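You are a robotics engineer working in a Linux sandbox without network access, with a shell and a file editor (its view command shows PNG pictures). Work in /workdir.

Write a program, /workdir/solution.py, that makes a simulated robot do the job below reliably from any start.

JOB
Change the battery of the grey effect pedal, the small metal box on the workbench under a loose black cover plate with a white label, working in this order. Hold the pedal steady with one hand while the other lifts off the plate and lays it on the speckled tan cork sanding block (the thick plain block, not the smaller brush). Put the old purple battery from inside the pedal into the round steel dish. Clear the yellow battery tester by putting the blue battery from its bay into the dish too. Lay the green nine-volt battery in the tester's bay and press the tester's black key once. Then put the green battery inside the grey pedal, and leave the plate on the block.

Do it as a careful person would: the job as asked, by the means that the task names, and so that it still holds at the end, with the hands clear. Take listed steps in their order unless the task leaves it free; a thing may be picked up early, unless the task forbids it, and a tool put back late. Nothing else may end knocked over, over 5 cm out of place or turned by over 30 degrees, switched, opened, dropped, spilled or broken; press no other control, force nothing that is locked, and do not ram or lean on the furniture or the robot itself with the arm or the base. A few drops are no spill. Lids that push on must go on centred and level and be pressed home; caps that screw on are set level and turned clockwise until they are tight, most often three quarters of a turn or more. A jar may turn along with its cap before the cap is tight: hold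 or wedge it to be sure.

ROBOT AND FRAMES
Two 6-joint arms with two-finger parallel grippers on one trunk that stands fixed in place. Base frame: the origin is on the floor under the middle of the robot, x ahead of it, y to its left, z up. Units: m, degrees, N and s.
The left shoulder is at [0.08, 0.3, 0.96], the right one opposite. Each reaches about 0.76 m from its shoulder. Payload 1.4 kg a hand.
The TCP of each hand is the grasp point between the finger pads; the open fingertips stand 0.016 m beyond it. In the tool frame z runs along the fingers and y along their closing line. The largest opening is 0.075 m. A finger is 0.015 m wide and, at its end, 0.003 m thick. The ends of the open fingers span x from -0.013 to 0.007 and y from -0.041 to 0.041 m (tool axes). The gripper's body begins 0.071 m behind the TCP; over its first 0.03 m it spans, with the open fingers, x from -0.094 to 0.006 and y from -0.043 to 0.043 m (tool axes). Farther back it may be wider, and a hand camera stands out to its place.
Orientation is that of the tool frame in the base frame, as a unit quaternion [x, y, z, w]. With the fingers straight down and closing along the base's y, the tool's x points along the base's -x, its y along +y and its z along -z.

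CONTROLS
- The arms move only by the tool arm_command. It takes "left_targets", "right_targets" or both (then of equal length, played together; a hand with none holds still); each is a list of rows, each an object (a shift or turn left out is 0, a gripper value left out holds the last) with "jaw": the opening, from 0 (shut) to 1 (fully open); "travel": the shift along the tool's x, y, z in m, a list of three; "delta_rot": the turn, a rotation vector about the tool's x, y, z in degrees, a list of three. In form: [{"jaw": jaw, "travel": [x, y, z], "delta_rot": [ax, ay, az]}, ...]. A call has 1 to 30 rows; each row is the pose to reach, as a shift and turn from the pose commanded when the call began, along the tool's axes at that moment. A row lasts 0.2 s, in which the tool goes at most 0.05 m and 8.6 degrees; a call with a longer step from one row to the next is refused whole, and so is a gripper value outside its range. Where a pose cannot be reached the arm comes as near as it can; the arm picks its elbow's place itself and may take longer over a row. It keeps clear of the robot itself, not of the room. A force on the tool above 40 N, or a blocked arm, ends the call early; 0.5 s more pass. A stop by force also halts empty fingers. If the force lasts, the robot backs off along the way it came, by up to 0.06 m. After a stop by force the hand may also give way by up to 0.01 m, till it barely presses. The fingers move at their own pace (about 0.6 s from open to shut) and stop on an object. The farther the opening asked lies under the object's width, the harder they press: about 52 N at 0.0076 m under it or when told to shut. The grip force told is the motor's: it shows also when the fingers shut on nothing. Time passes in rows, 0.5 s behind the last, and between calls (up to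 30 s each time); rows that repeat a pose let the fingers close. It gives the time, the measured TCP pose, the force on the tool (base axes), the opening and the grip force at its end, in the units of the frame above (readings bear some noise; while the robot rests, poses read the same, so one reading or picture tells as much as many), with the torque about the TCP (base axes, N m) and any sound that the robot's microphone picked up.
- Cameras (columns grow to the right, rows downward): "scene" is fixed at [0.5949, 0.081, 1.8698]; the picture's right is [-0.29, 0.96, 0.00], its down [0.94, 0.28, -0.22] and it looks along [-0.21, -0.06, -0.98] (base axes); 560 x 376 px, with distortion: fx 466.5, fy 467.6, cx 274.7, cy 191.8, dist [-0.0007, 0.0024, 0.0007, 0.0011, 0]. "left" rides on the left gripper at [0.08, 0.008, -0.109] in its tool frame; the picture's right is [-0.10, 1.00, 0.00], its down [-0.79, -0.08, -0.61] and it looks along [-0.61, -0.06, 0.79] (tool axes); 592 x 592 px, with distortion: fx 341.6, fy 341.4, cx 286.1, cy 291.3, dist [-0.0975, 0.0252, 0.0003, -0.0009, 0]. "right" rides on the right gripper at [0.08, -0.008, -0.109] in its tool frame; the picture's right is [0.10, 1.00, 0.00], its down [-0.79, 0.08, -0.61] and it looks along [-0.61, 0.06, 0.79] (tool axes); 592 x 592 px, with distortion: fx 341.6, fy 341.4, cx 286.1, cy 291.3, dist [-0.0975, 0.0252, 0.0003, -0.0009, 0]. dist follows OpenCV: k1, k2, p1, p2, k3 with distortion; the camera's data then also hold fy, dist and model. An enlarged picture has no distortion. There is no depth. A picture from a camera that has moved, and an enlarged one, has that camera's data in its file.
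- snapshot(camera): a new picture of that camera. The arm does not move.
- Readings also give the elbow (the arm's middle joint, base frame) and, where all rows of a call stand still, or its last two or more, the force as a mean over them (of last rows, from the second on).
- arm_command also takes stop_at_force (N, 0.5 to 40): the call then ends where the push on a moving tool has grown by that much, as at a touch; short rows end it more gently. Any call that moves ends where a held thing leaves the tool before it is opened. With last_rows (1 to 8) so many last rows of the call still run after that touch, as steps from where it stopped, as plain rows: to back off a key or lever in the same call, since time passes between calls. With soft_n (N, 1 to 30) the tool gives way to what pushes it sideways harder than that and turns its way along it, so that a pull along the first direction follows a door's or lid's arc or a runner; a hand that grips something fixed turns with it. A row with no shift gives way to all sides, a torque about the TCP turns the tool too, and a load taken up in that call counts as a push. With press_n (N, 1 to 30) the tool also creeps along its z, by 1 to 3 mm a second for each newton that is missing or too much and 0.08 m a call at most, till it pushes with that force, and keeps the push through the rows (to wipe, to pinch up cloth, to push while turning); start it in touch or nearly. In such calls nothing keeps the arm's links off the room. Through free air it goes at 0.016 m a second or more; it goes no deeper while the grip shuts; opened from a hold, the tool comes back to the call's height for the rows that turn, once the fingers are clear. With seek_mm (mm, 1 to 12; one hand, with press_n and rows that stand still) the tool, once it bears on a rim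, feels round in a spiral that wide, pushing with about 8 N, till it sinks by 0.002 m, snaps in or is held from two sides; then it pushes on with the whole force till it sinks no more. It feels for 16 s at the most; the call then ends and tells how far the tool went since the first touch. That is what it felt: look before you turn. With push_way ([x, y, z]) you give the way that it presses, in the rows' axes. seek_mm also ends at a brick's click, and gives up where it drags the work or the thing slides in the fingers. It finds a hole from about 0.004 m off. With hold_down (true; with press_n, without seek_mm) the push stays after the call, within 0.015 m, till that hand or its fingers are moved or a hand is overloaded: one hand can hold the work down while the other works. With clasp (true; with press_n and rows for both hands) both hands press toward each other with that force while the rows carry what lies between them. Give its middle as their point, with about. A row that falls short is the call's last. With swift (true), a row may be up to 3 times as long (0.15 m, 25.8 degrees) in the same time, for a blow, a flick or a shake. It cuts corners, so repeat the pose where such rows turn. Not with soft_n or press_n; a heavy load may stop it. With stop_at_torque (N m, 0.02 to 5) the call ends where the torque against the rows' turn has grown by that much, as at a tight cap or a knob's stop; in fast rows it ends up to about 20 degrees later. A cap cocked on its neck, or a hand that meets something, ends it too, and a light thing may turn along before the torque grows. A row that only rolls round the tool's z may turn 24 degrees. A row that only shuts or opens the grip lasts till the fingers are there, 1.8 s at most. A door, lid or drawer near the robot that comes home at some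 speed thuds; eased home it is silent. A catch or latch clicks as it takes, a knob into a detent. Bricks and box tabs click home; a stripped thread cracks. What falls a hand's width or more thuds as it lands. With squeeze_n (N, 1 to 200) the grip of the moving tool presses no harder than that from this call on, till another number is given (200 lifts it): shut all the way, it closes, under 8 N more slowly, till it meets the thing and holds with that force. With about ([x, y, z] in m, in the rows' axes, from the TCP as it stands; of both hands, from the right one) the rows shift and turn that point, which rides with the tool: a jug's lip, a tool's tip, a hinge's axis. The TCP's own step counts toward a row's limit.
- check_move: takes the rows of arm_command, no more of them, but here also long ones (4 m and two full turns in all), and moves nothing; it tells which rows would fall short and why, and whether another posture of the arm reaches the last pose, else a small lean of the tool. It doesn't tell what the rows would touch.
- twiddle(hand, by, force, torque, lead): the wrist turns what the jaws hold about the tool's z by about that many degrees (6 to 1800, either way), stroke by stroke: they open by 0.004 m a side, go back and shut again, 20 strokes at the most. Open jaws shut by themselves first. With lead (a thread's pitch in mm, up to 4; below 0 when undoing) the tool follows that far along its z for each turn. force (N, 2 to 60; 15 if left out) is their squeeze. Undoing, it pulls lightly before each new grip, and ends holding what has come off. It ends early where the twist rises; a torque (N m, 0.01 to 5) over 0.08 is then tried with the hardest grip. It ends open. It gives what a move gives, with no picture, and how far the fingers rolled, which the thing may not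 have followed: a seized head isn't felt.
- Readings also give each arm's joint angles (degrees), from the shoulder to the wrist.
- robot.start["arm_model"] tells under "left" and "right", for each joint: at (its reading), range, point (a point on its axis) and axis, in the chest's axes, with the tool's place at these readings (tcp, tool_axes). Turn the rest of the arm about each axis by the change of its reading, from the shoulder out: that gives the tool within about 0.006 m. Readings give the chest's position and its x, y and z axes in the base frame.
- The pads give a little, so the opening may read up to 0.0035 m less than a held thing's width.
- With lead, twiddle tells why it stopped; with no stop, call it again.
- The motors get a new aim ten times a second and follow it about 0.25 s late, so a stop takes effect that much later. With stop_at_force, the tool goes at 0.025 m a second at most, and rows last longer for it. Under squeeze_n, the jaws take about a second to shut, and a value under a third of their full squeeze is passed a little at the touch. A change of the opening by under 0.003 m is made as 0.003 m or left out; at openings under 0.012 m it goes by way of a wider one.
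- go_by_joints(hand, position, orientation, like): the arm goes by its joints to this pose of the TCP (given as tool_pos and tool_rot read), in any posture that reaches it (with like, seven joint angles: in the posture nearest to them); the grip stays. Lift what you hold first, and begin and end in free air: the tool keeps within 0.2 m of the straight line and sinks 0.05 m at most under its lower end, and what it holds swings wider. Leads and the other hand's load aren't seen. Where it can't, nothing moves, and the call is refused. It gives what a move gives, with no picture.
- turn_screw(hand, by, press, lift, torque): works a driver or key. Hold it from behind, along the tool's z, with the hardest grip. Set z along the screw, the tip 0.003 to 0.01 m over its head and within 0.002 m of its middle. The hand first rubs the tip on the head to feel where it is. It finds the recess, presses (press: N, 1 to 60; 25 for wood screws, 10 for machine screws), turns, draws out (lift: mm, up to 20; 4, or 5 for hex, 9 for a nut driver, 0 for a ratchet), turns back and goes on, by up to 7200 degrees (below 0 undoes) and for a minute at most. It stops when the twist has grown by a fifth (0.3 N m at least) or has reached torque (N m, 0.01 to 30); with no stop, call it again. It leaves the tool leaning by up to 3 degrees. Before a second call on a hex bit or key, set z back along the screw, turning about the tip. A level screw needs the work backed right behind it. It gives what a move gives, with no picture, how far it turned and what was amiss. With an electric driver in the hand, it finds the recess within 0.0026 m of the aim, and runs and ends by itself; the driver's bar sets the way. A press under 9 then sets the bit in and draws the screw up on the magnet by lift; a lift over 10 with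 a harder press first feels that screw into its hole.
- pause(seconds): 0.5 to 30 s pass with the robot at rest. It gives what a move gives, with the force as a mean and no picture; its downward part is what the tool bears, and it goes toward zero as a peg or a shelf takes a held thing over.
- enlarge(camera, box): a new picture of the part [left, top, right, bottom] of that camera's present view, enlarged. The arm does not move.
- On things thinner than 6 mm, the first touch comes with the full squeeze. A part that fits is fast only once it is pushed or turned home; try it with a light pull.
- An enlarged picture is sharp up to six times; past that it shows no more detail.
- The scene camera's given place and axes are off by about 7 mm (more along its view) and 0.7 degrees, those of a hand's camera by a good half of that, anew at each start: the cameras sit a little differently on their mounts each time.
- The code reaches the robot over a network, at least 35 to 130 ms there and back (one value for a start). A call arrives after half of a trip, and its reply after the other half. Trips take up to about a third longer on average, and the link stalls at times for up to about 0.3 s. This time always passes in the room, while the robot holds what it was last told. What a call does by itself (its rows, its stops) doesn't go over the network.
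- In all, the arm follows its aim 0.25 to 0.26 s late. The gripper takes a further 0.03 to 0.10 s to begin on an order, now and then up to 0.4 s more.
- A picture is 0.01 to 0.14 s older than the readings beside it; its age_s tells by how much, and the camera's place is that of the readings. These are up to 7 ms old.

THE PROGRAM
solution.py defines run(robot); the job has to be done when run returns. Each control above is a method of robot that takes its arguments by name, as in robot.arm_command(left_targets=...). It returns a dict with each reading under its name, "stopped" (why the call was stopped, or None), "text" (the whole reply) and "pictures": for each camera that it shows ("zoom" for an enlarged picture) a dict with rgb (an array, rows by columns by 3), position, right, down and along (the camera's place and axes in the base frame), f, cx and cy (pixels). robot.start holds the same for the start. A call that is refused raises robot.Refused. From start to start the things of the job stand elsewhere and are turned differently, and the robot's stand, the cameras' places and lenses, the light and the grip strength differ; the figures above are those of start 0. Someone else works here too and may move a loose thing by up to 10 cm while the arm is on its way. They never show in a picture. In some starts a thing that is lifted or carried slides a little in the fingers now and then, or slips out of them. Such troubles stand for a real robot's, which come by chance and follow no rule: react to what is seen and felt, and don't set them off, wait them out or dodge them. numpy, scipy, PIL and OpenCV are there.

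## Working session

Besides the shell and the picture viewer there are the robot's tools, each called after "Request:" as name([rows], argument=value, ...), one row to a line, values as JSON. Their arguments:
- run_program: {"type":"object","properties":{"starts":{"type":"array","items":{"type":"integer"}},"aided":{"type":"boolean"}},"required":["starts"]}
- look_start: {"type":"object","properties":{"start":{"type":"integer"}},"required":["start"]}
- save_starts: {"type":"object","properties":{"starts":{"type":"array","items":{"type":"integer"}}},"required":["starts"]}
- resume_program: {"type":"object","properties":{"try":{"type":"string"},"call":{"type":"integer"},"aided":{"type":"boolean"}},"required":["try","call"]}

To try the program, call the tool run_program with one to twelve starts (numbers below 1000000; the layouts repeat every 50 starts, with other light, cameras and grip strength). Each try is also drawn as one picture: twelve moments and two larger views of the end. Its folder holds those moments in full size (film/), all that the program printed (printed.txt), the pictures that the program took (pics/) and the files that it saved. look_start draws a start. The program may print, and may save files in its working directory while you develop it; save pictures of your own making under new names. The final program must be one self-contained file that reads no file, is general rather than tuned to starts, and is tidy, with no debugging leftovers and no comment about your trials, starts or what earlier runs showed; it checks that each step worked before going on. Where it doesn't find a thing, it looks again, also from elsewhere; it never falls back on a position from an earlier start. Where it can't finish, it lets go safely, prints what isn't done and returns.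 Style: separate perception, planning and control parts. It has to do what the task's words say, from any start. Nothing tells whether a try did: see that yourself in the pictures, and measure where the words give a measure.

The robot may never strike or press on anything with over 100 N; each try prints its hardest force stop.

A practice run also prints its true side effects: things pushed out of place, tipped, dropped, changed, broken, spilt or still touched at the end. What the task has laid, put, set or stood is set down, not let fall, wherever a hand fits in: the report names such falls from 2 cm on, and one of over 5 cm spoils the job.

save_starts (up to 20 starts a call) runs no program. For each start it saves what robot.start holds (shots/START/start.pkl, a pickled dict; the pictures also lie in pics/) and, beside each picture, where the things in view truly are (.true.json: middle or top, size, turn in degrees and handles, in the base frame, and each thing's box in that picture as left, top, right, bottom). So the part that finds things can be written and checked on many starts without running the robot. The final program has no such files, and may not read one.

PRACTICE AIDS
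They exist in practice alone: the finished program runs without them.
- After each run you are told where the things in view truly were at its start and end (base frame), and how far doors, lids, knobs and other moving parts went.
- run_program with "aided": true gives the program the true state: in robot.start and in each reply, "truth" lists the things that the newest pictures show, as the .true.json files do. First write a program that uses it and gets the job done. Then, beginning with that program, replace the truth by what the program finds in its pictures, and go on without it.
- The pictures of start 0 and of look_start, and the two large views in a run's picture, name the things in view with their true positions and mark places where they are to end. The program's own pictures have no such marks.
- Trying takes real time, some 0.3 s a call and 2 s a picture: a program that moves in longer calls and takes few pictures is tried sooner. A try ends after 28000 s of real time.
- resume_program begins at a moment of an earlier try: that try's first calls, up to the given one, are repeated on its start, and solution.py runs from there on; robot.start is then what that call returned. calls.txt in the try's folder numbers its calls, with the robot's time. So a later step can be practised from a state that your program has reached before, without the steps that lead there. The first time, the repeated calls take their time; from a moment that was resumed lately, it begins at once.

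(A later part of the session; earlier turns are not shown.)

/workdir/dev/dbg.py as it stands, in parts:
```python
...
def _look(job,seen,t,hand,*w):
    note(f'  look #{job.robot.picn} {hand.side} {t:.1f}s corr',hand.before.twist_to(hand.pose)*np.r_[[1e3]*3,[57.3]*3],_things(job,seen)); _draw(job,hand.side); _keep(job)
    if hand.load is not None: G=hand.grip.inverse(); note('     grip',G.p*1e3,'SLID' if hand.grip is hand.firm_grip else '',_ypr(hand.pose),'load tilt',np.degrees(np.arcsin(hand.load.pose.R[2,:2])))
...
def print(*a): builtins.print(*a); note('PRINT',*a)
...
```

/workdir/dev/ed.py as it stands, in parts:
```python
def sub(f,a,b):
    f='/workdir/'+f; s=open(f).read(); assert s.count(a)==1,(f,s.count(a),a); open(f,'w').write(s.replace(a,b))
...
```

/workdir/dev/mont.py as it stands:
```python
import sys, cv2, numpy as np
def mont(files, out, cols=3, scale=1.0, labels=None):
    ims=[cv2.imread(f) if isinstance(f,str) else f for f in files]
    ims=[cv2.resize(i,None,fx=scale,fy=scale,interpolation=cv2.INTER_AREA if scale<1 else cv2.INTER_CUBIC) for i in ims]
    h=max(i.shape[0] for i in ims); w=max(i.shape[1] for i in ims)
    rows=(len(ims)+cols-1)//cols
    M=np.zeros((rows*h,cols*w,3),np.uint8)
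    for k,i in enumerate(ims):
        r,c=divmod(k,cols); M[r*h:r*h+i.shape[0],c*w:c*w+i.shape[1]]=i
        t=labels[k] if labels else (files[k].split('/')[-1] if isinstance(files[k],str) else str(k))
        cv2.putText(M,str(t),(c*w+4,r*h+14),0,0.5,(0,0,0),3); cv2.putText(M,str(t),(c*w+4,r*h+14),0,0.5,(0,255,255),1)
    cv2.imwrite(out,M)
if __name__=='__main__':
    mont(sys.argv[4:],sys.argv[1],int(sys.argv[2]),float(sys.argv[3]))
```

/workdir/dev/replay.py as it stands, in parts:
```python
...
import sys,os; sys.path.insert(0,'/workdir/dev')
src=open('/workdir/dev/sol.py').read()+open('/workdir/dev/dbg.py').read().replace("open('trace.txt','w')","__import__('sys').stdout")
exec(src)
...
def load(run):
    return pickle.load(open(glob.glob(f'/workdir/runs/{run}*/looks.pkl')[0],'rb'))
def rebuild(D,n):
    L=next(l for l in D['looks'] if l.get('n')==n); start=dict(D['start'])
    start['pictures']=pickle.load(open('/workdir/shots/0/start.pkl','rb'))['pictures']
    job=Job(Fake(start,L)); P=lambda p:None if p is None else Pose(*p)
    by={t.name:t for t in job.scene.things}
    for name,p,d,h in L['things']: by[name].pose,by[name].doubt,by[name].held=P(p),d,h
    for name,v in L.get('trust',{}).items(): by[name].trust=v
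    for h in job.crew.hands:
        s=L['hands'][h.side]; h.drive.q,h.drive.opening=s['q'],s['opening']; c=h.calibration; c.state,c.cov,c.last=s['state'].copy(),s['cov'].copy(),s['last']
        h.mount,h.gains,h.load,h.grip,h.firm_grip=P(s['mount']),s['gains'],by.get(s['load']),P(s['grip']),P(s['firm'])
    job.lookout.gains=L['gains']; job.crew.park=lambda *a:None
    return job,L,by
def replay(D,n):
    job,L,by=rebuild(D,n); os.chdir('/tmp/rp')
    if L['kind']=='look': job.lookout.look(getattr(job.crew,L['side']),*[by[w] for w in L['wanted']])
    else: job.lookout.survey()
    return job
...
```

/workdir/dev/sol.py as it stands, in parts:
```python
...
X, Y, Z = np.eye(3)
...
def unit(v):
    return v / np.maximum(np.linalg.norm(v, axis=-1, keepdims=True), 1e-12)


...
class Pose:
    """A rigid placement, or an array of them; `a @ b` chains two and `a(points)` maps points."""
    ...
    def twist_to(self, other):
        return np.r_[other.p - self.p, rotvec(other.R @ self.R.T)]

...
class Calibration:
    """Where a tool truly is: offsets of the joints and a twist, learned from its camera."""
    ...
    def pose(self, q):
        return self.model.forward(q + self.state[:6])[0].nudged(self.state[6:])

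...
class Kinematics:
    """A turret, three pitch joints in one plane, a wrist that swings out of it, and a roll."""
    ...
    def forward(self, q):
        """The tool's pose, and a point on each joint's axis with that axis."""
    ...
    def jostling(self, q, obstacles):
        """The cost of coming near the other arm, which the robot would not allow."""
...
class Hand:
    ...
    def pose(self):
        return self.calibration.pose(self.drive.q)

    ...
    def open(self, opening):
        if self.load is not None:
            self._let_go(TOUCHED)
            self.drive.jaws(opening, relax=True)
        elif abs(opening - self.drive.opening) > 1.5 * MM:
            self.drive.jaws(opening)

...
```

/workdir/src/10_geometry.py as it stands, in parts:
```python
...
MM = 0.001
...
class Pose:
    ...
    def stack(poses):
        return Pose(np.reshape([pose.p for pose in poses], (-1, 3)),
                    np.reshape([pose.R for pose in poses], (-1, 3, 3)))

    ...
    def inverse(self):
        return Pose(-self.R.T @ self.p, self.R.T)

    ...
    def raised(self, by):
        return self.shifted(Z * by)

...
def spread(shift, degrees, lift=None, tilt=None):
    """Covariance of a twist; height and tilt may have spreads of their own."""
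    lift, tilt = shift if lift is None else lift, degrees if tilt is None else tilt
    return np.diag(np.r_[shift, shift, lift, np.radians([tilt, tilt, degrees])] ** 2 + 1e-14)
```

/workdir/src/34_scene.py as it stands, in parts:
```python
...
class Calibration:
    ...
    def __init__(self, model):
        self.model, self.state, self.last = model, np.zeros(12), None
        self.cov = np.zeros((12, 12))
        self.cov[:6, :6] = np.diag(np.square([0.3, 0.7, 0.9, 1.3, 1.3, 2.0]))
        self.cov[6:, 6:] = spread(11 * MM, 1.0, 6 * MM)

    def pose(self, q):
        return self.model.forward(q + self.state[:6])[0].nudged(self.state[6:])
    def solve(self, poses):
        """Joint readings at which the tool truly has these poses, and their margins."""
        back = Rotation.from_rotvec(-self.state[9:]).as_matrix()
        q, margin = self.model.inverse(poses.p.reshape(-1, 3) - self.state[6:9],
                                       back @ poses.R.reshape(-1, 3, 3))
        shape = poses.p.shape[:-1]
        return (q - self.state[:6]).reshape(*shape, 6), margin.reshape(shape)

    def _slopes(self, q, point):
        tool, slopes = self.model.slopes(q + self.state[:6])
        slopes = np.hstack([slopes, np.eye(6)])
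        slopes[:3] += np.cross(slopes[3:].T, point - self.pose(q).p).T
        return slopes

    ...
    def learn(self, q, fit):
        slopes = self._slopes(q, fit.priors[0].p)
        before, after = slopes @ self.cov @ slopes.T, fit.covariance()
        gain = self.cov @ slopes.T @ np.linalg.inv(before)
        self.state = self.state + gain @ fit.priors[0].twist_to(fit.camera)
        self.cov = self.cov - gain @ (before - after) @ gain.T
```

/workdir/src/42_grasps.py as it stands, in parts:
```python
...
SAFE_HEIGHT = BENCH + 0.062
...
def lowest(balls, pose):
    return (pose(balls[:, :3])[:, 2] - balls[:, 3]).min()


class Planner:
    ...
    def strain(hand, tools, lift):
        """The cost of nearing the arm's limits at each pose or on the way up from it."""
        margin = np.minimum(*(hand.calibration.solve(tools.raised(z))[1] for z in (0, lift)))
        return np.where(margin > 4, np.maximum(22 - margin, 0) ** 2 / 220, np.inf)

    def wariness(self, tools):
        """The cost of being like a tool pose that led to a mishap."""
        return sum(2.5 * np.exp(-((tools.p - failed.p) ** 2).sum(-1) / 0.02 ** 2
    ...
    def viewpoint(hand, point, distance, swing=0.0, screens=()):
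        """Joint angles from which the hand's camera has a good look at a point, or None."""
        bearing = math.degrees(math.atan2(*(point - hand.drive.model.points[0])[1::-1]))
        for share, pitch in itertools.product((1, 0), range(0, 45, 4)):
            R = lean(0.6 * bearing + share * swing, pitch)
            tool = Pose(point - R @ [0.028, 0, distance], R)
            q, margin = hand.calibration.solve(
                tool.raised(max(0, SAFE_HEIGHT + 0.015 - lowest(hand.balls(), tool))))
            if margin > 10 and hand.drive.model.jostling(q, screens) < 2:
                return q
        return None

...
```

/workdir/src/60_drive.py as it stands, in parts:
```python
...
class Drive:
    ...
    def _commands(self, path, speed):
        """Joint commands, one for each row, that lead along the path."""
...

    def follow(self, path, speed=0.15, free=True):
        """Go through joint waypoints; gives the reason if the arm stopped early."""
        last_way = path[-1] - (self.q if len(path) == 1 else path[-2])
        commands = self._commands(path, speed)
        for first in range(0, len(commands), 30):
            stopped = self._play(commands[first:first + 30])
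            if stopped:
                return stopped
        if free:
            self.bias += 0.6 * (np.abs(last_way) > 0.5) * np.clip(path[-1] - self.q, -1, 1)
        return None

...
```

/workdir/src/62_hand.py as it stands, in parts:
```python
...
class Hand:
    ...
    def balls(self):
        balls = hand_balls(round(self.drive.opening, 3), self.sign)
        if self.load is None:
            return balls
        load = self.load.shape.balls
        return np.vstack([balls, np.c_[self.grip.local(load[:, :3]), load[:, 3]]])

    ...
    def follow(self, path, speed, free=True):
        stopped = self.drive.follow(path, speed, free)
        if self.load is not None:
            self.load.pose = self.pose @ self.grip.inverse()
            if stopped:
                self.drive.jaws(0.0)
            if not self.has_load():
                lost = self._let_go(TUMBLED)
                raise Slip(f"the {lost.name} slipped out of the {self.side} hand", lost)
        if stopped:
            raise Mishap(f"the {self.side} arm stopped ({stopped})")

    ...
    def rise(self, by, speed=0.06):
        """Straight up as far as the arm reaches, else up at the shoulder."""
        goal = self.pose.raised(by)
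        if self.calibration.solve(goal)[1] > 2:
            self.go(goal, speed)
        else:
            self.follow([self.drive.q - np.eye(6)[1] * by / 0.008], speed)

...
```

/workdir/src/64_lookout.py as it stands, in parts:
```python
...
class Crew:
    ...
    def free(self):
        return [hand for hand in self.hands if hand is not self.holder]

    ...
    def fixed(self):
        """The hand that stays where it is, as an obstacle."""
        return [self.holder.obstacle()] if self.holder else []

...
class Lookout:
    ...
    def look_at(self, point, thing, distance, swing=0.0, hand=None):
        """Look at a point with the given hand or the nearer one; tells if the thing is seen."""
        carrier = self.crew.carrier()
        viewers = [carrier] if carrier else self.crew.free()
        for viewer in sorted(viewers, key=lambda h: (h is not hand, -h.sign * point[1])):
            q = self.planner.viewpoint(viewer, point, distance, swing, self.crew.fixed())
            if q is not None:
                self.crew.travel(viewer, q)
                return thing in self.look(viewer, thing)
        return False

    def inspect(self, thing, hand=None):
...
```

```bash
cd /workdir; cat > /tmp/q4.py <<'E'
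import sys; sys.path.insert(0,'/workdir/dev')
from replay import *
P=builtins.print
def slack(m,p,R):
    wrist=p+R@m.wrist_in_tool; flat=(wrist-m.points[0])*[1,1,0]; out=unit(flat); al=R[:,2]
    pitch=np.arctan2(al[2],al@out)
    span=np.linalg.norm(flat)+1j*wrist[2]-m.shoulder-m.last_link*np.exp(1j*(pitch-m.pitch_at))
    return (np.abs(m.links).sum()-abs(span))*1e3
rows=[]
for f in sorted(glob.glob('/workdir/runs/0[12][0-9]_start*/looks.pkl')):
    run=f.split('/')[-2]
    if not '017'<=run<'022' or run.startswith('018'): continue
    D=pickle.load(open(f,'rb')); L=[l for l in D['looks'] if 'n' in l]
    M={s:Kinematics(D['start']['arm_model'][s],Pose(D['start']['chest position'],np.array(D['start']['chest axes']).T)) for s in ('left','right')}
    for i,l in enumerate(L[:-1]):
        if l['kind']!='look': continue
        s=l['side']; q=l['hands'][s]['q']; m=M[s]
        c=Calibration(m); c.state=L[i+1]['hands'][s]['state']; T=c.pose(q); Rd=m.forward(q)[0]
        A=dict(l['after'])
        es=[(np.linalg.norm(A[n][0]-T.p),A[n][0]-l['truth'][n]['centre']) for n in ('pedal','tester','dish') if A[n] is not None and n in l['truth']]
        if not es: continue
        e=min(es,key=lambda x:x[0])[1]
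        rows.append(dict(run=run,n=l['n'],side=s,q=q,e=e,true=T.p-e,read=Rd.p,bel=T.p,rot=Rd.twist_to(T)[3:],st=slack(m,T.p-e,T.R),sb=slack(m,T.p,T.R),sr=slack(m,Rd.p,Rd.R),sm=slack(m,Rd.p,T.R),state=c.state,Rr=Rd.R))
    del D
pickle.dump(rows,open('/tmp/rows4.pkl','wb'))
E
timeout 550 python3 /tmp/q4.py; cat > /tmp/q5.py <<'E'
import pickle,numpy as np,itertools
np.set_printoptions(suppress=True,precision=1,linewidth=200)
R=pickle.load(open('/tmp/rows4.pkl','rb'))
R=[r for r in R if r['st']<60]
for k in ('sb','sr','sm'):
    d=np.array([r[k]-r['st'] for r in R]); print(k,len(d),'mean %.1f sd %.1f'%(d.mean(),d.std()),np.percentile(d,[0,1,5,95,99,100]))
for w in (0.2,0.3,0.4,0.5):
    d=np.array([w*r['sb']+(1-w)*r['sm']-r['st'] for r in R]); print(w,'mean %.1f sd %.1f'%(d.mean(),d.std()),np.percentile(d,[0,1,5,95,99,100]))
for run,g in itertools.groupby(R,lambda r:r['run']):
    g=list(g); print(run.ljust(12),'e',np.mean([r['e'] for r in g],0)[:2]*1e3,end=' ')
    for s in ('left','right'):
        h=[r for r in g if r['side']==s]
        if h: print('|',s[0],'true-read',np.mean([r['true']-r['read'] for r in h],0)*1e3,'rot',np.degrees(np.mean([r['rot'] for r in h],0)),'min st %.0f'%min(r['st'] for r in h),end=' ')
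    print()
E
python3 /tmp/q5.py
```

```text
sb 1396 mean 2.8 sd 6.7 [-17.6 -10.3  -7.2  14.1  17.1  20. ]
sr 1396 mean 0.6 sd 6.8 [-24.7 -16.9 -11.7  10.5  14.6  16.2]
sm 1396 mean -2.0 sd 3.7 [-21.9 -12.8  -8.9   3.3   5.4   6.8]
0.2 mean -1.1 sd 3.4 [-19.3  -9.4  -7.2   3.7   4.9   6.2]
0.3 mean -0.6 sd 3.4 [-18.   -9.1  -6.7   4.5   5.5   6.5]
0.4 mean -0.1 sd 3.7 [-16.6  -9.   -6.5   5.7   6.5   7.4]
0.5 mean 0.4 sd 4.0 [-15.3  -8.7  -6.3   7.1   7.9   8.6]
017_start10  e [-15.   -2.6] | l true-read [-2.  -3.   2.1] rot [-0.3 -2.1  0.8] min st 16 | r true-read [-1.7  2.   3.6] rot [ 1.4 -2.4  1.8] min st 19 
017_start11  e [-2.1  7.7] | l true-read [-1.6 -2.3  4.4] rot [-0.4 -1.7  1.1] min st 12 | r true-read [-0.7  0.1 -0.5] rot [ 0.2 -0.1 -0.3] min st 15 
017_start12  e [ 3. -7.] | l true-read [ 0.5  9.4 -6.3] rot [1.7 3.3 1. ] min st 1 | r true-read [-6.4  2.   6.8] rot [ 4.4 -1.9  1.6] min st 24 
017_start13  e [-0.6 11.3] | l true-read [-2.4 -6.7  1.5] rot [-1.9 -3.  -0.7] min st 24 | r true-read [ 2.  -2.7 -2.7] rot [-1.  -0.2  2.9] min st 16 
017_start14  e [3.8 2.5] | l true-read [-2.   1.3 -0.4] rot [-0.8  0.2  0.9] min st 24 | r true-read [-1.6 -1.6  0.5] rot [ 2.2  1.8 -3.2] min st 8 
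017_start4   e [2.5 4.1] | l true-read [-4.4 -5.6  7.4] rot [-1.2 -3.2  1.6] min st 22 | r true-read [ 0.  -5.3 -5.3] rot [-0.4  2.6  1.7] min st 3 
017_start7   e [0.8 0.8] | l true-read [-3.5 -3.2  3.1] rot [-1.  -1.4 -0.5] min st 15 | r true-read [-1.6  2.1  3.6] rot [ 0.6 -1.9  0.7] min st 16 
017_start9   e [-12.9  10.8] | l true-read [  0.1  10.2 -10. ] rot [ 3.9  2.6 -1.5] min st 1 | r true-read [ 0.6 -2.4 -2.1] rot [-0.8  0.3  0.6] min st 12 
019_start15  e [-13.9   4. ] | l true-read [ 1.1  3.2 -3.3] rot [ 2.6  0.1 -0.4] min st 11 | r true-read [ 1.2 -5.7 -6.5] rot [-2.1  2.6  1.4] min st 1 
019_start16  e [ 1.7 14.1] | l true-read [-2.8 -0.3  1.5] rot [-0.2 -0.1  2.2] min st 17 | r true-read [ 0.3 -3.9 -3.4] rot [-0.2  1.8  0. ] min st 5 
019_start17  e [7.3 2. ] | l true-read [-4.9 -5.3  7.4] rot [-2.9 -3.7 -0.4] min st 28 | r true-read [ 1.4 -4.9 -4.4] rot [-1.1  1.2  2.7] min st 5 
019_start18  e [-3.5 14.6] | l true-read [-3.1 -6.1  6.1] rot [-2.4 -4.  -2. ] min st 31 | r true-read [-2.2  1.2  3. ] rot [ 1.8 -1.4 -0.1] min st 20 
019_start19  e [-7.5 -9.9] | l true-read [ 2.2 11.4 -8.7] rot [ 2.7  3.3 -1.4] min st 1 | r true-read [ 0.9 -1.  -1.3] rot [-2.1 -0.5  1.9] min st 15 
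019_start20  e [-0.8 -6.7] | l true-read [ 0.   0.9 -0.8] rot [ 1.3 -0.6 -1.8] min st 25 | r true-read [-2.1 -4.8 -2.8] rot [ 0.9  2.4 -3.8] min st 9 
019_start21  e [ 16.2 -10. ] | l true-read [-0.9  2.4 -2.2] rot [ 1.5 -0.1  0. ] min st 18 | r true-read [ 2.9 -7.8 -6.4] rot [-3.8  1.8  3.4] min st 9 
019_start7   e [0.1 1.9] | l true-read [-3.  -2.2  2.6] rot [-1.2 -1.5 -0.6] min st 14 | r true-read [-1.5  2.7  2.6] rot [ 0.6 -1.8  0.2] min st 20 
020_start22  e [-3.8  6.8] | l true-read [-4.8 -6.1  3.5] rot [-1.6 -1.2 -0.6] min st 33 | r true-read [-0.8  1.7  2.7] rot [ 0.2 -2.2  1.6] min st 18 
020_start23  e [-8.8  0.3] | l true-read [-0.8 -0.8 -2.2] rot [ 1.7 -0.9  0.6] min st 12 | r true-read [-1.1 -3.9 -3.1] rot [-1.8  1.6 -2.5] min st 15 
020_start24  e [-4.2 -3. ] | l true-read [-3.  -3.3  3.1] rot [-0.7 -1.3  1.8] min st 29 | r true-read [-1.5 -0.5 -1.4] rot [-1.3  0.3 -1.2] min st 12 
020_start25  e [-15.3 -16.6] | l true-read [-5.3 -1.8  6.3] rot [-3.2 -1.4  4.4] min st 39 | r true-read [ 0.5 -2.3 -2.3] rot [-0.4  1.1  0.6] min st 6 
020_start26  e [-1.4 -1.3] | l true-read [-3.5 -6.4  3.4] rot [-0.3 -2.8 -0.9] min st 24 | r true-read [ 1.3  0.1 -1.2] rot [-2.  -1.3  2.2] min st 9 
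020_start27  e [-13.5  10.9] | l true-read [-0.7  5.7 -5.1] rot [2.  2.3 0.8] min st 2 | r true-read [-0.2 -3.8 -1.6] rot [0.4 1.9 0.1] min st 8 
020_start28  e [  1.8 -20.6] | l true-read [-2.6  4.1 -1.9] rot [-0.5  1.5  3.1] min st 18 | r true-read [-1.5 -0.7 -1.5] rot [-0.6  0.4 -2.3] min st 12 
020_start29  e [  3.2 -14.9] | l true-read [-1.   3.5 -3.1] rot [0.9 1.9 1.5] min st 14 | r true-read [-1.1  3.6  4.5] rot [ 0.8 -3.3  2.7] min st 19 
020_start30  e [-4.7  6.7] | l true-read [-3.7 -6.   4.3] rot [ 1.2 -3.2 -0.1] min st 16 | r true-read [ 0.2 -3.7 -3.2] rot [-0.7  1.7  1.7] min st 8 
021_start31  e [ -8.3 -17.4] | l true-read [ 0.3  2.7 -2.6] rot [ 0.3  0.4 -1.4] min st 15 | r true-read [ -1.4  -7.2 -10.3] rot [-1.1  4.5 -0.8] min st -2 
021_start32  e [-4.  -7.9] | l true-read [ 0.1  3.  -4.2] rot [ 1.4  1.5 -0.1] min st 2 | r true-read [-0.5 -1.9 -1.9] rot [-0.2  1.3 -2. ] min st 6 
021_start33  e [  1.9 -10.1] | l true-read [-0.2  6.3 -8.4] rot [ 2.5  2.6 -0.6] min st -0 | r true-read [-0.5 -0.8 -2.7] rot [-0.4  0.8 -1.4] min st 10 
021_start34  e [-13.9   9.4] | l true-read [-1.4 -1.   1.5] rot [-0.6 -0.5 -1.6] min st 15 | r true-read [-2.   1.1  1.4] rot [-0.6 -1.2 -0.5] min st 19 
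021_start35  e [-0.9 -9.4] | l true-read [  1.4   9.6 -11.3] rot [ 3.2  3.4 -1.7] min st 1 | r true-read [ 0.6 -1.7 -1.8] rot [-0.9  0.8  0.8] min st 6 
021_start36  e [-1.  -0.2] | l true-read [-2.7 -1.4  4. ] rot [-1.5 -1.4  1. ] min st 24 | r true-read [-1.1 -5.4 -4.3] rot [ 0.2  3.1 -2.7] min st 7 
021_start37  e [-14.8   5.6] | l true-read [-1.2  0.3  1.6] rot [-0.2 -0.7 -0.4] min st 11 | r true-read [-0.  -4.3 -6.8] rot [-1.   2.1  0.3] min st 3 
021_start38  e [ 9.1 -4.9] | l true-read [-1.8 -4.7  4.1] rot [ 0.6 -3.3  0.1] min st 17 | r true-read [ 0.1 -1.9 -2.8] rot [-2.9  0.3  3.1] min st 8 
021_start39  e [-4.7 16.1] | l true-read [-4.4 -4.5  3.6] rot [-1.6 -0.1  0.8] min st 23 | r true-read [  2.9  -8.3 -12.1] rot [-3.6  3.4  0.6] min st -7 
```

```bash
cd /workdir; cat > /tmp/q6.py <<'E'
import pickle,numpy as np,itertools
np.set_printoptions(suppress=True,precision=1,linewidth=200)
R=pickle.load(open('/tmp/rows4.pkl','rb'))
# slack is nearly linear in position: gradient from geometry
def grad(r):
    sh=np.array([0.08,0.3 if r['side']=='left' else -0.3,0.96]); 
    b=np.radians(r['q'][0])*(1 if r['side']=='right' else -1)
    return b
out={k:[] for k in ('sm','hand_xy','hand_xyz','both_xy','both_xy_shr','reg')}; ST=[]
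X=[];Y=[]
for r in R:
    X.append(np.r_[np.degrees(r['rot']),1]); Y.append((r['true']-r['read'])*1e3)
X=np.array(X);Y=np.array(Y); S=np.array([r['side']=='left' for r in R]); B={}
for s,m in (('left',S),('right',~S)):
    B[s]=np.linalg.lstsq(X[m],Y[m],rcond=None)[0]; print(s,B[s].T,'resid',(Y[m]-X[m]@B[s]).std(0),'raw',Y[m].std(0))
for run,g in itertools.groupby(R,lambda r:r['run']):
    hist={'left':[],'right':[]}
    for r in g:
        if hist['left'] and hist['right'] and r['st']<30:
            sh=np.array([0.08,0.3 if r['side']=='left' else -0.3,0]); d=(r['true']-sh)*[1,1,0]; d/=np.linalg.norm(d); d=d*0.96+[0,0,0.25]
            def est(gauge): return r['sb']+gauge@d*1e3
            mh=np.mean(hist[r['side']],0); mb=(np.mean(hist['left'],0)+np.mean(hist['right'],0))/2
            out['sm'].append(r['sm']); out['hand_xy'].append(est(mh*[1,1,0])); out['hand_xyz'].append(est(mh)); out['both_xy'].append(est(mb*[1,1,0])); out['both_xy_shr'].append(est(0.9*mb*[1,1,0])); out['reg'].append(est(r['e'])); ST.append(r['st'])
        hist[r['side']].append(r['bel']-r['read'])
ST=np.array(ST)
for k,v in out.items():
    d=np.array(v)-ST; print(k.ljust(12),len(d),'mean %.1f sd %.1f'%(d.mean(),d.std()),np.percentile(d,[0,1,5,95,99,100]),'| st<8: mean %.1f max %.1f'%(d[ST<8].mean(),d[ST<8].max()))
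print(np.histogram(ST,[-10,0,2,4,6,8,10,15,20,30]))
E
python3 /tmp/q6.py
```

```text
left [[ 1.  -0.   0.1 -1.9]
 [ 1.8  1.1  0.6  0.2]
 [-0.8 -1.6  0.3 -0.2]] resid [1.8 3.1 2.6] raw [2.6 6.1 5.5]
right [[-0.7  0.   0.2 -0.7]
 [ 0.8 -1.1  0.1 -1.1]
 [ 1.2 -1.3  0.  -0.3]] resid [1.9 2.3 2.6] raw [2.3 3.7 4.7]
sm           797 mean -3.0 sd 3.8 [-21.9 -13.4  -9.4   2.2   4.4   6.8] | st<8: mean -7.2 max 0.6
hand_xy      797 mean -1.4 sd 2.4 [-10.1  -8.   -6.    2.5   3.3   4.8] | st<8: mean -2.7 max 2.8
hand_xyz     797 mean -2.0 sd 2.9 [-10.8  -9.9  -6.8   2.7   4.    5.5] | st<8: mean -4.3 max 1.0
both_xy      797 mean -1.5 sd 2.5 [-7.8 -6.4 -5.2  2.7  4.2  7.2] | st<8: mean -2.2 max 2.2
both_xy_shr  797 mean -1.0 sd 2.3 [-6.7 -5.9 -4.7  2.9  4.1  7.5] | st<8: mean -1.8 max 2.7
reg          797 mean -0.2 sd 1.7 [-6.2 -5.1 -2.6  2.5  4.9  5.8] | st<8: mean 0.3 max 5.6
(array([  9,  17,  15,  29,  38,  43, 110, 154, 382]), array([-10,   0,   2,   4,   6,   8,  10,  15,  20,  30]))
```

```bash
cd /workdir; sed -n '14,37p' runs/021_start39/trace.txt | sed 's/  */ /g' | cut -c1-200; python3 - <<'E'
import pickle,numpy as np
np.set_printoptions(suppress=True,precision=1,linewidth=200)
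R=pickle.load(open('/tmp/rows4.pkl','rb'))
for r in R:
    if r['run']=='021_start39' and r['n']<45: print(r['n'],r['side'],r['q'],'st %.0f'%r['st'],r['true']*1e3)
D=pickle.load(open('runs/021_start39/looks.pkl','rb'))
for l in D['looks'][:14]: print(l['n'],l['truth']['pedal']['centre'],l['truth']['pedal']['yaw'])
E
python3 dev/mont.py view/a.png 3 0.5 runs/021_start39/v019_right.jpg runs/021_start39/v021_right.jpg runs/021_start39/v023_right.jpg
```

```text
INSPECT plate
 #13 t=34 right rows=3 [ 475.2 -56.9 1044.7] w=74.9 g=0 F= [-6.6 -4.9 -3. ]
 look #14 right 1.7s corr [-1.4 -0.7 -1.6 -0.1 -0.1 -0.2] pla 0.92/206 e[-6.9 16.6 0.5]0 | ped 0.88/137 e[-6.1 16.6 0. ]1 | tes 0.86/173 e[-4.1 17.7 0. ]1 | blo 0.95/104 e[-8.3 15.6 0. ]-0 | dis 0.84/
INSPECT pedal
 #15 t=43 right rows=3 [ 502.1 -62.2 1019.8] w=74.9 g=0 F= [-6. -4.1 -3.3]
 look #16 right 4.5s corr [-1.6 2.4 -0.1 0.1 0.1 0.1] pla 0.96/206 e[-6.8 16.4 0.5]0 | ped 0.10/200 e[-5.9 16.3 0. ]1 | tes 0.88/142 e[-4. 17.3 0. ]1 | blo 0.94/68 e[-7.9 15.2 0. ]0 | dis 0.85/149 e[-
 #17 t=49 right rows=1 jaw=26.0 [ 502.6 -62.1 1019.4] w=26.4 g=0 F= [-6.2 -3.6 -3.4]
 approach right pedal cost 3.38 at [568. -90.3 933.5] yaw 62 pitch 55 roll 0 open 26
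 #18 t=52 right rows=13 [ 572.7 -102.1 975.7] w=26.4 g=0 F= [5.9 1.5 0.2]
 look #19 right 3.5s corr [ 2.2 1.4 -3.6 0.3 1. 0.1] pla 0.59/65 e[-6.9 16.3 0.5]0 | ped 0.11/12 e[-6.1 17.7 0. ]2 | tes 0.65/31 e[-4. 16.1 0. ]0 | dis? 0.00/0 e[-7.7 17.6 -0. ]
 #20 t=57 right rows=2 [569. -99.9 969.5] w=26.4 g=0 F= [ 4. 1.3 -0.5]
 look #21 right 2.7s corr [ 0.7 -1.8 -0.5 0.1 0.2 -0.1] ped 0.24/112 e[-7. 18.4 0. ]2 | tes 0.83/36 e[-3.7 16.9 0. ]1
 steer miss [ 1.7 1. -1.2 0.2] angle 0.5
 #22 t=61 right rows=2 [567.2 -99.1 969.1] w=26.4 g=0 F= [ 0.1 0.5 -1.1]
 look #23 right 2.2s corr [ 0. 0.2 0. -0. 0. 0. ] ped 0.80/104 e[-6.9 18.4 0. ]1 | tes 0.83/35 e[-3.9 16.6 -0. ]1
 steer miss [-0.4 0.7 -0.9 -0.2] angle 0.7
 #24 t=65 right rows=5 [566.9 -98.3 950. ] w=26.4 g=0 F= [-0.2 0.6 1.7]
 lowered; off by [-1.2 0.3 -0.1] () {'slack': 0.0025}
 #25 t=67 right rows=1 jaw=0.0 [568.3 -97.7 950.3] w=9.9 g=10 F= [ 2.9 -0.5 3.5]
 approach left plate cost 1.78 at [432.7 -48.1 936.8] yaw 0 pitch 35 roll 0 open 75
 #26 t=71 left rows=20 [417.4 -63.1 953.9] w=74.9 g=0 F= [-3.6 5.6 -2.1]
 look #27 left 1.7s corr [-1.5 0.4 -2.7 -0.4 0.9 -0.3] pla 0.81/180 e[-5.7 15.7 0.5]0 | ped 0.86/140 e[-6. 16.2 0. ]1 | tes 0.82/107 e[-5.3 17.5 -0. ]1 | blo 0.57/91 e[-6.5 15.1 -0. ]1 | dis 0.80/108 
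PRINT Trying again: the plate is not where it was.
 #28 t=78 left rows=22 [ 280.7 324.7 1057.2] w=74.9 g=0 F= [ 3.9 -1.4 3.7]
8 left [27.8 27.4 56.2 76.9 94.  11.2] st 35 [ 428.2  102.1 1045.7]
12 right [28.  27.7 56.5 75.3 93.7 11.2] st 23 [ 440.6 -114.1 1033.5]
14 right [30.4 34.9 45.6 70.7 93.6 12.9] st 9 [ 479.   -68.8 1036.9]
16 right [28.1 39.  44.8 67.3 92.7 11.8] st 8 [ 503.5  -71.4 1011.5]
19 right [ 11.6  31.1  81.7  18.8  49.3 -32.3] st 72 [ 577.7 -107.2  959.4]
21 right [ 11.9  30.8  83.4  17.5  49.3 -32.6] st 76 [ 575.4 -107.6  952.7]
23 right [ 11.9  30.7  83.6  17.6  48.9 -32.4] st 76 [ 573.5 -106.6  952.4]
27 left [ 50.7  40.2  58.5  57.7 116.5  44. ] st 40 [412.2 -67.6 957.9]
33 right [31.6 29.3 54.8 63.2 94.3 12.8] st 22 [ 476.2  -63.1 1039.8]
35 right [28.9 42.2 38.7 70.9 92.8 11.8] st 4 [ 499.4  -67.2 1003.9]
38 right [ 12.2  51.   40.9  58.8  41.3 -59.9] st -2 [584.1 -92.2 969.1]
40 right [ 12.5  51.8  43.9  57.6  41.8 -59.4] st 2 [580.2 -93.7 944.6]
43 right [ 12.8  51.3  43.   58.1  41.8 -59.1] st 1 [579.7 -91.3 953.9]
5 [0.52, -0.07, 0.904] 0.0
8 [0.52, -0.07, 0.904] 0.0
12 [0.52, -0.07, 0.904] 0.0
14 [0.52, -0.07, 0.904] 0.0
16 [0.52, -0.07, 0.904] 0.0
19 [0.52, -0.07, 0.904] 0.0
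21 [0.52, -0.07, 0.904] 0.0
23 [0.52, -0.07, 0.904] 0.0
27 [0.523, -0.062, 0.904] -7.0
29 [0.523, -0.062, 0.904] -7.0
33 [0.523, -0.062, 0.904] -7.0
35 [0.523, -0.062, 0.904] -7.0
38 [0.523, -0.062, 0.904] -7.0
40 [0.523, -0.062, 0.904] -7.0
```

View /workdir/view/a.png

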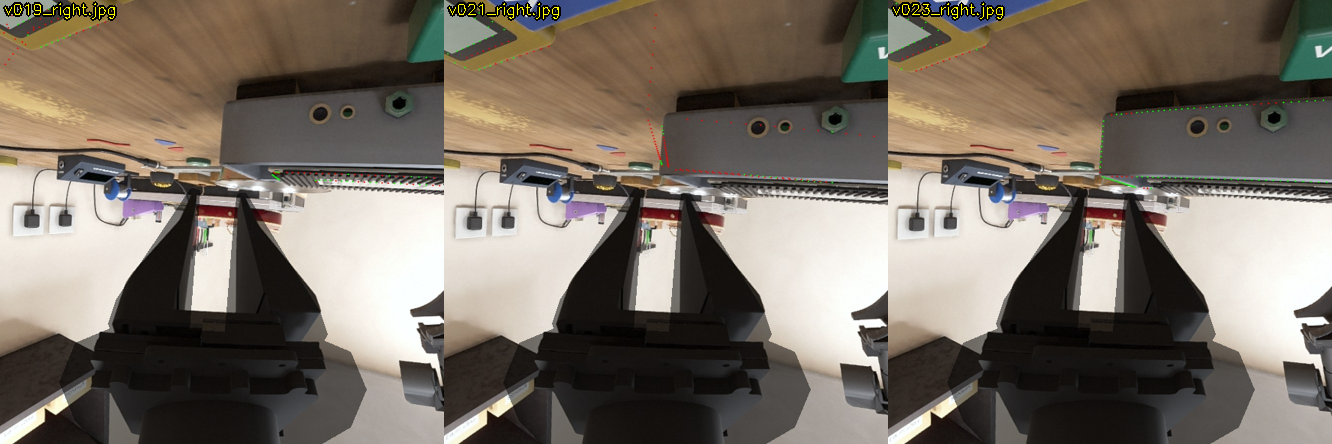

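```bash
cd /workdir; cp -r src dev/src_021; cat > /tmp/e.py <<'E'
import sys; sys.path.insert(0,'/workdir/dev')
from ed import *
f='src/34_scene.py'
sub(f,'''        self.cov[6:, 6:] = spread(11 * MM, 1.0, 6 * MM)
''','''        self.cov[6:, 6:] = spread(11 * MM, 1.0, 6 * MM)
        self.map_shifts = []
''')
sub(f,'''    def _slopes(self, q, point):''','''    def spare(self, poses):
        """The margins of the arm itself, which can be at full stretch when its readings are not.

        All beliefs share a level shift from the base frame; the readings, on average, do not.
        """
        shift = np.mean(self.map_shifts or [np.zeros(3)], 0) * [1, 1, 0]
        margin = self.model.inverse(poses.p.reshape(-1, 3) - shift, poses.R.reshape(-1, 3, 3))[1]
        return margin.reshape(poses.p.shape[:-1])

    def _slopes(self, q, point):''')
sub(f,'''        self.cov = self.cov - gain @ (before - after) @ gain.T
''','''        self.cov = self.cov - gain @ (before - after) @ gain.T
        self.map_shifts.append(self.pose(q).p - self.model.forward(q)[0].p)
''')
f='src/42_grasps.py'
sub(f,'''        margin = np.minimum(*(hand.calibration.solve(tools.raised(z))[1] for z in (0, lift)))
        return np.where(margin > 4, np.maximum(22 - margin, 0) ** 2 / 220, np.inf)
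''','''        margin = np.minimum(*(hand.calibration.solve(tools.raised(z))[1] for z in (0, lift)))
        spare = np.minimum(*(hand.calibration.spare(tools.raised(z)) for z in (0, lift)))
        cost = np.maximum(22 - np.minimum(margin, spare), 0) ** 2 / 220
        return np.where((margin > 4) & (spare > 0), cost + np.maximum(9 - spare, 0) ** 2 / 4, np.inf)
''')
sub(f,'''            q, margin = hand.calibration.solve(
                tool.raised(max(0, SAFE_HEIGHT + 0.015 - lowest(hand.balls(), tool))))
            if margin > 10 and hand.drive.model.jostling(q, screens) < 2:
                return q
''','''            tool = tool.raised(max(0, SAFE_HEIGHT + 0.015 - lowest(hand.balls(), tool)))
            q, margin = hand.calibration.solve(tool)
            if (min(margin, hand.calibration.spare(tool)) > 10
                    and hand.drive.model.jostling(q, screens) < 2):
                return q
''')
f='src/60_drive.py'
sub(f,'''    def follow(self, path, speed=0.15, free=True):
        """Go through joint waypoints; gives the reason if the arm stopped early."""
''','''    def follow(self, path, speed, free, dwell):
        """Go through joint waypoints and dwell some rows; gives the reason for an early stop."""
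''')
sub(f,'''        commands = self._commands(path, speed)
''','''        commands = self._commands(path, speed)
        commands += commands[-1:] * dwell
''')
f='src/62_hand.py'
sub(f,'''        stopped = self.drive.follow(path, speed, free)
''','''        """Go through joint waypoints. Near full stretch the arm is given time to come to rest."""
        ends = Pose.stack([self.pose, self.calibration.pose(path[-1])])
        stopped = self.drive.follow(path, speed, free, 5 * (self.calibration.spare(ends).min() < 8))
''')
sub(f,'''        if self.calibration.solve(goal)[1] > 2:
''','''        if self.calibration.solve(goal)[1] > 2 and self.calibration.spare(goal) > 5:
''')
f='src/64_lookout.py'
sub(f,'''        """Look at a point with the given hand or the nearer one; tells if the thing is seen."""
        carrier = self.crew.carrier()
        viewers = [carrier] if carrier else self.crew.free()
        for viewer in sorted(viewers, key=lambda h: (h is not hand, -h.sign * point[1])):
            q = self.planner.viewpoint(viewer, point, distance, swing, self.crew.fixed())
''','''        """Look at a point with the given hand or the nearer one; tells if the thing is seen.

        Where no arm gets that close, it looks from farther off.
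        """
        carrier = self.crew.carrier()
        viewers = sorted([carrier] if carrier else self.crew.free(),
                         key=lambda h: (h is not hand, -h.sign * point[1]))
        for farther, viewer in itertools.product((0, 0.04, 0.08, 0.13), viewers):
            q = self.planner.viewpoint(viewer, point, distance + farther, swing, self.crew.fixed())
''')
f='dev/replay.py'
sub(f,'''        h.mount,h.gains,''','''        LL=[l for l in D['looks'] if 'n' in l]
        for a,b in zip(LL,LL[1:]):
            if a['n']<n and a['side']==h.side:
                c2=Calibration(h.drive.model); c2.state=b['hands'][h.side]['state']; q=a['hands'][h.side]['q']; c.map_shifts.append(c2.pose(q).p-h.drive.model.forward(q)[0].p)
        h.mount,h.gains,''')
f='dev/dbg.py'
sub(f,"""f'  look #{job.robot.picn} {hand.side} {t:.1f}s corr',""","""f'  look #{job.robot.picn} {hand.side} {t:.1f}s/m{hand.calibration.spare(hand.pose):.0f} corr',""")
E
python3 /tmp/e.py; dev/build.sh dev/dbg.py; cat dev/t25.py; grep -n "5 \* (" src/62_hand.py; grep -n "def stack" -A6 src/10_geometry.py
```

```text
from replay import *
import replay as rp,time
for run in sys.argv[1:]:
    D=load(run); ns=[l['n'] for l in D['looks'] if 'n' in l and not l['opened'] and all(t[1] is not None for t in l['things'][:5])]
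    job,L,by=rebuild(D,ns[3]); P=job.planner; s=job.scene; g=OnBlock(s,s.block); t=time.time()
    r=P.hold_and_pick(job.crew.hands,g); builtins.print(run,s.pedal.pose.p*1e3,'%.1f'%(time.time()-t),*['\n    '+rp._mv(m) for m in r or []], r and P.run_up(r[1])*1e3)
101:        stopped = self.drive.follow(path, speed, free, 5 * (self.calibration.spare(ends).min() < 8))
55:    def stack(poses):
56-        return Pose(np.reshape([pose.p for pose in poses], (-1, 3)),
57-                    np.reshape([pose.R for pose in poses], (-1, 3, 3)))
58-
59-    def __getitem__(self, index):
60-        return Pose(self.p[index], self.R[index])
61-
```

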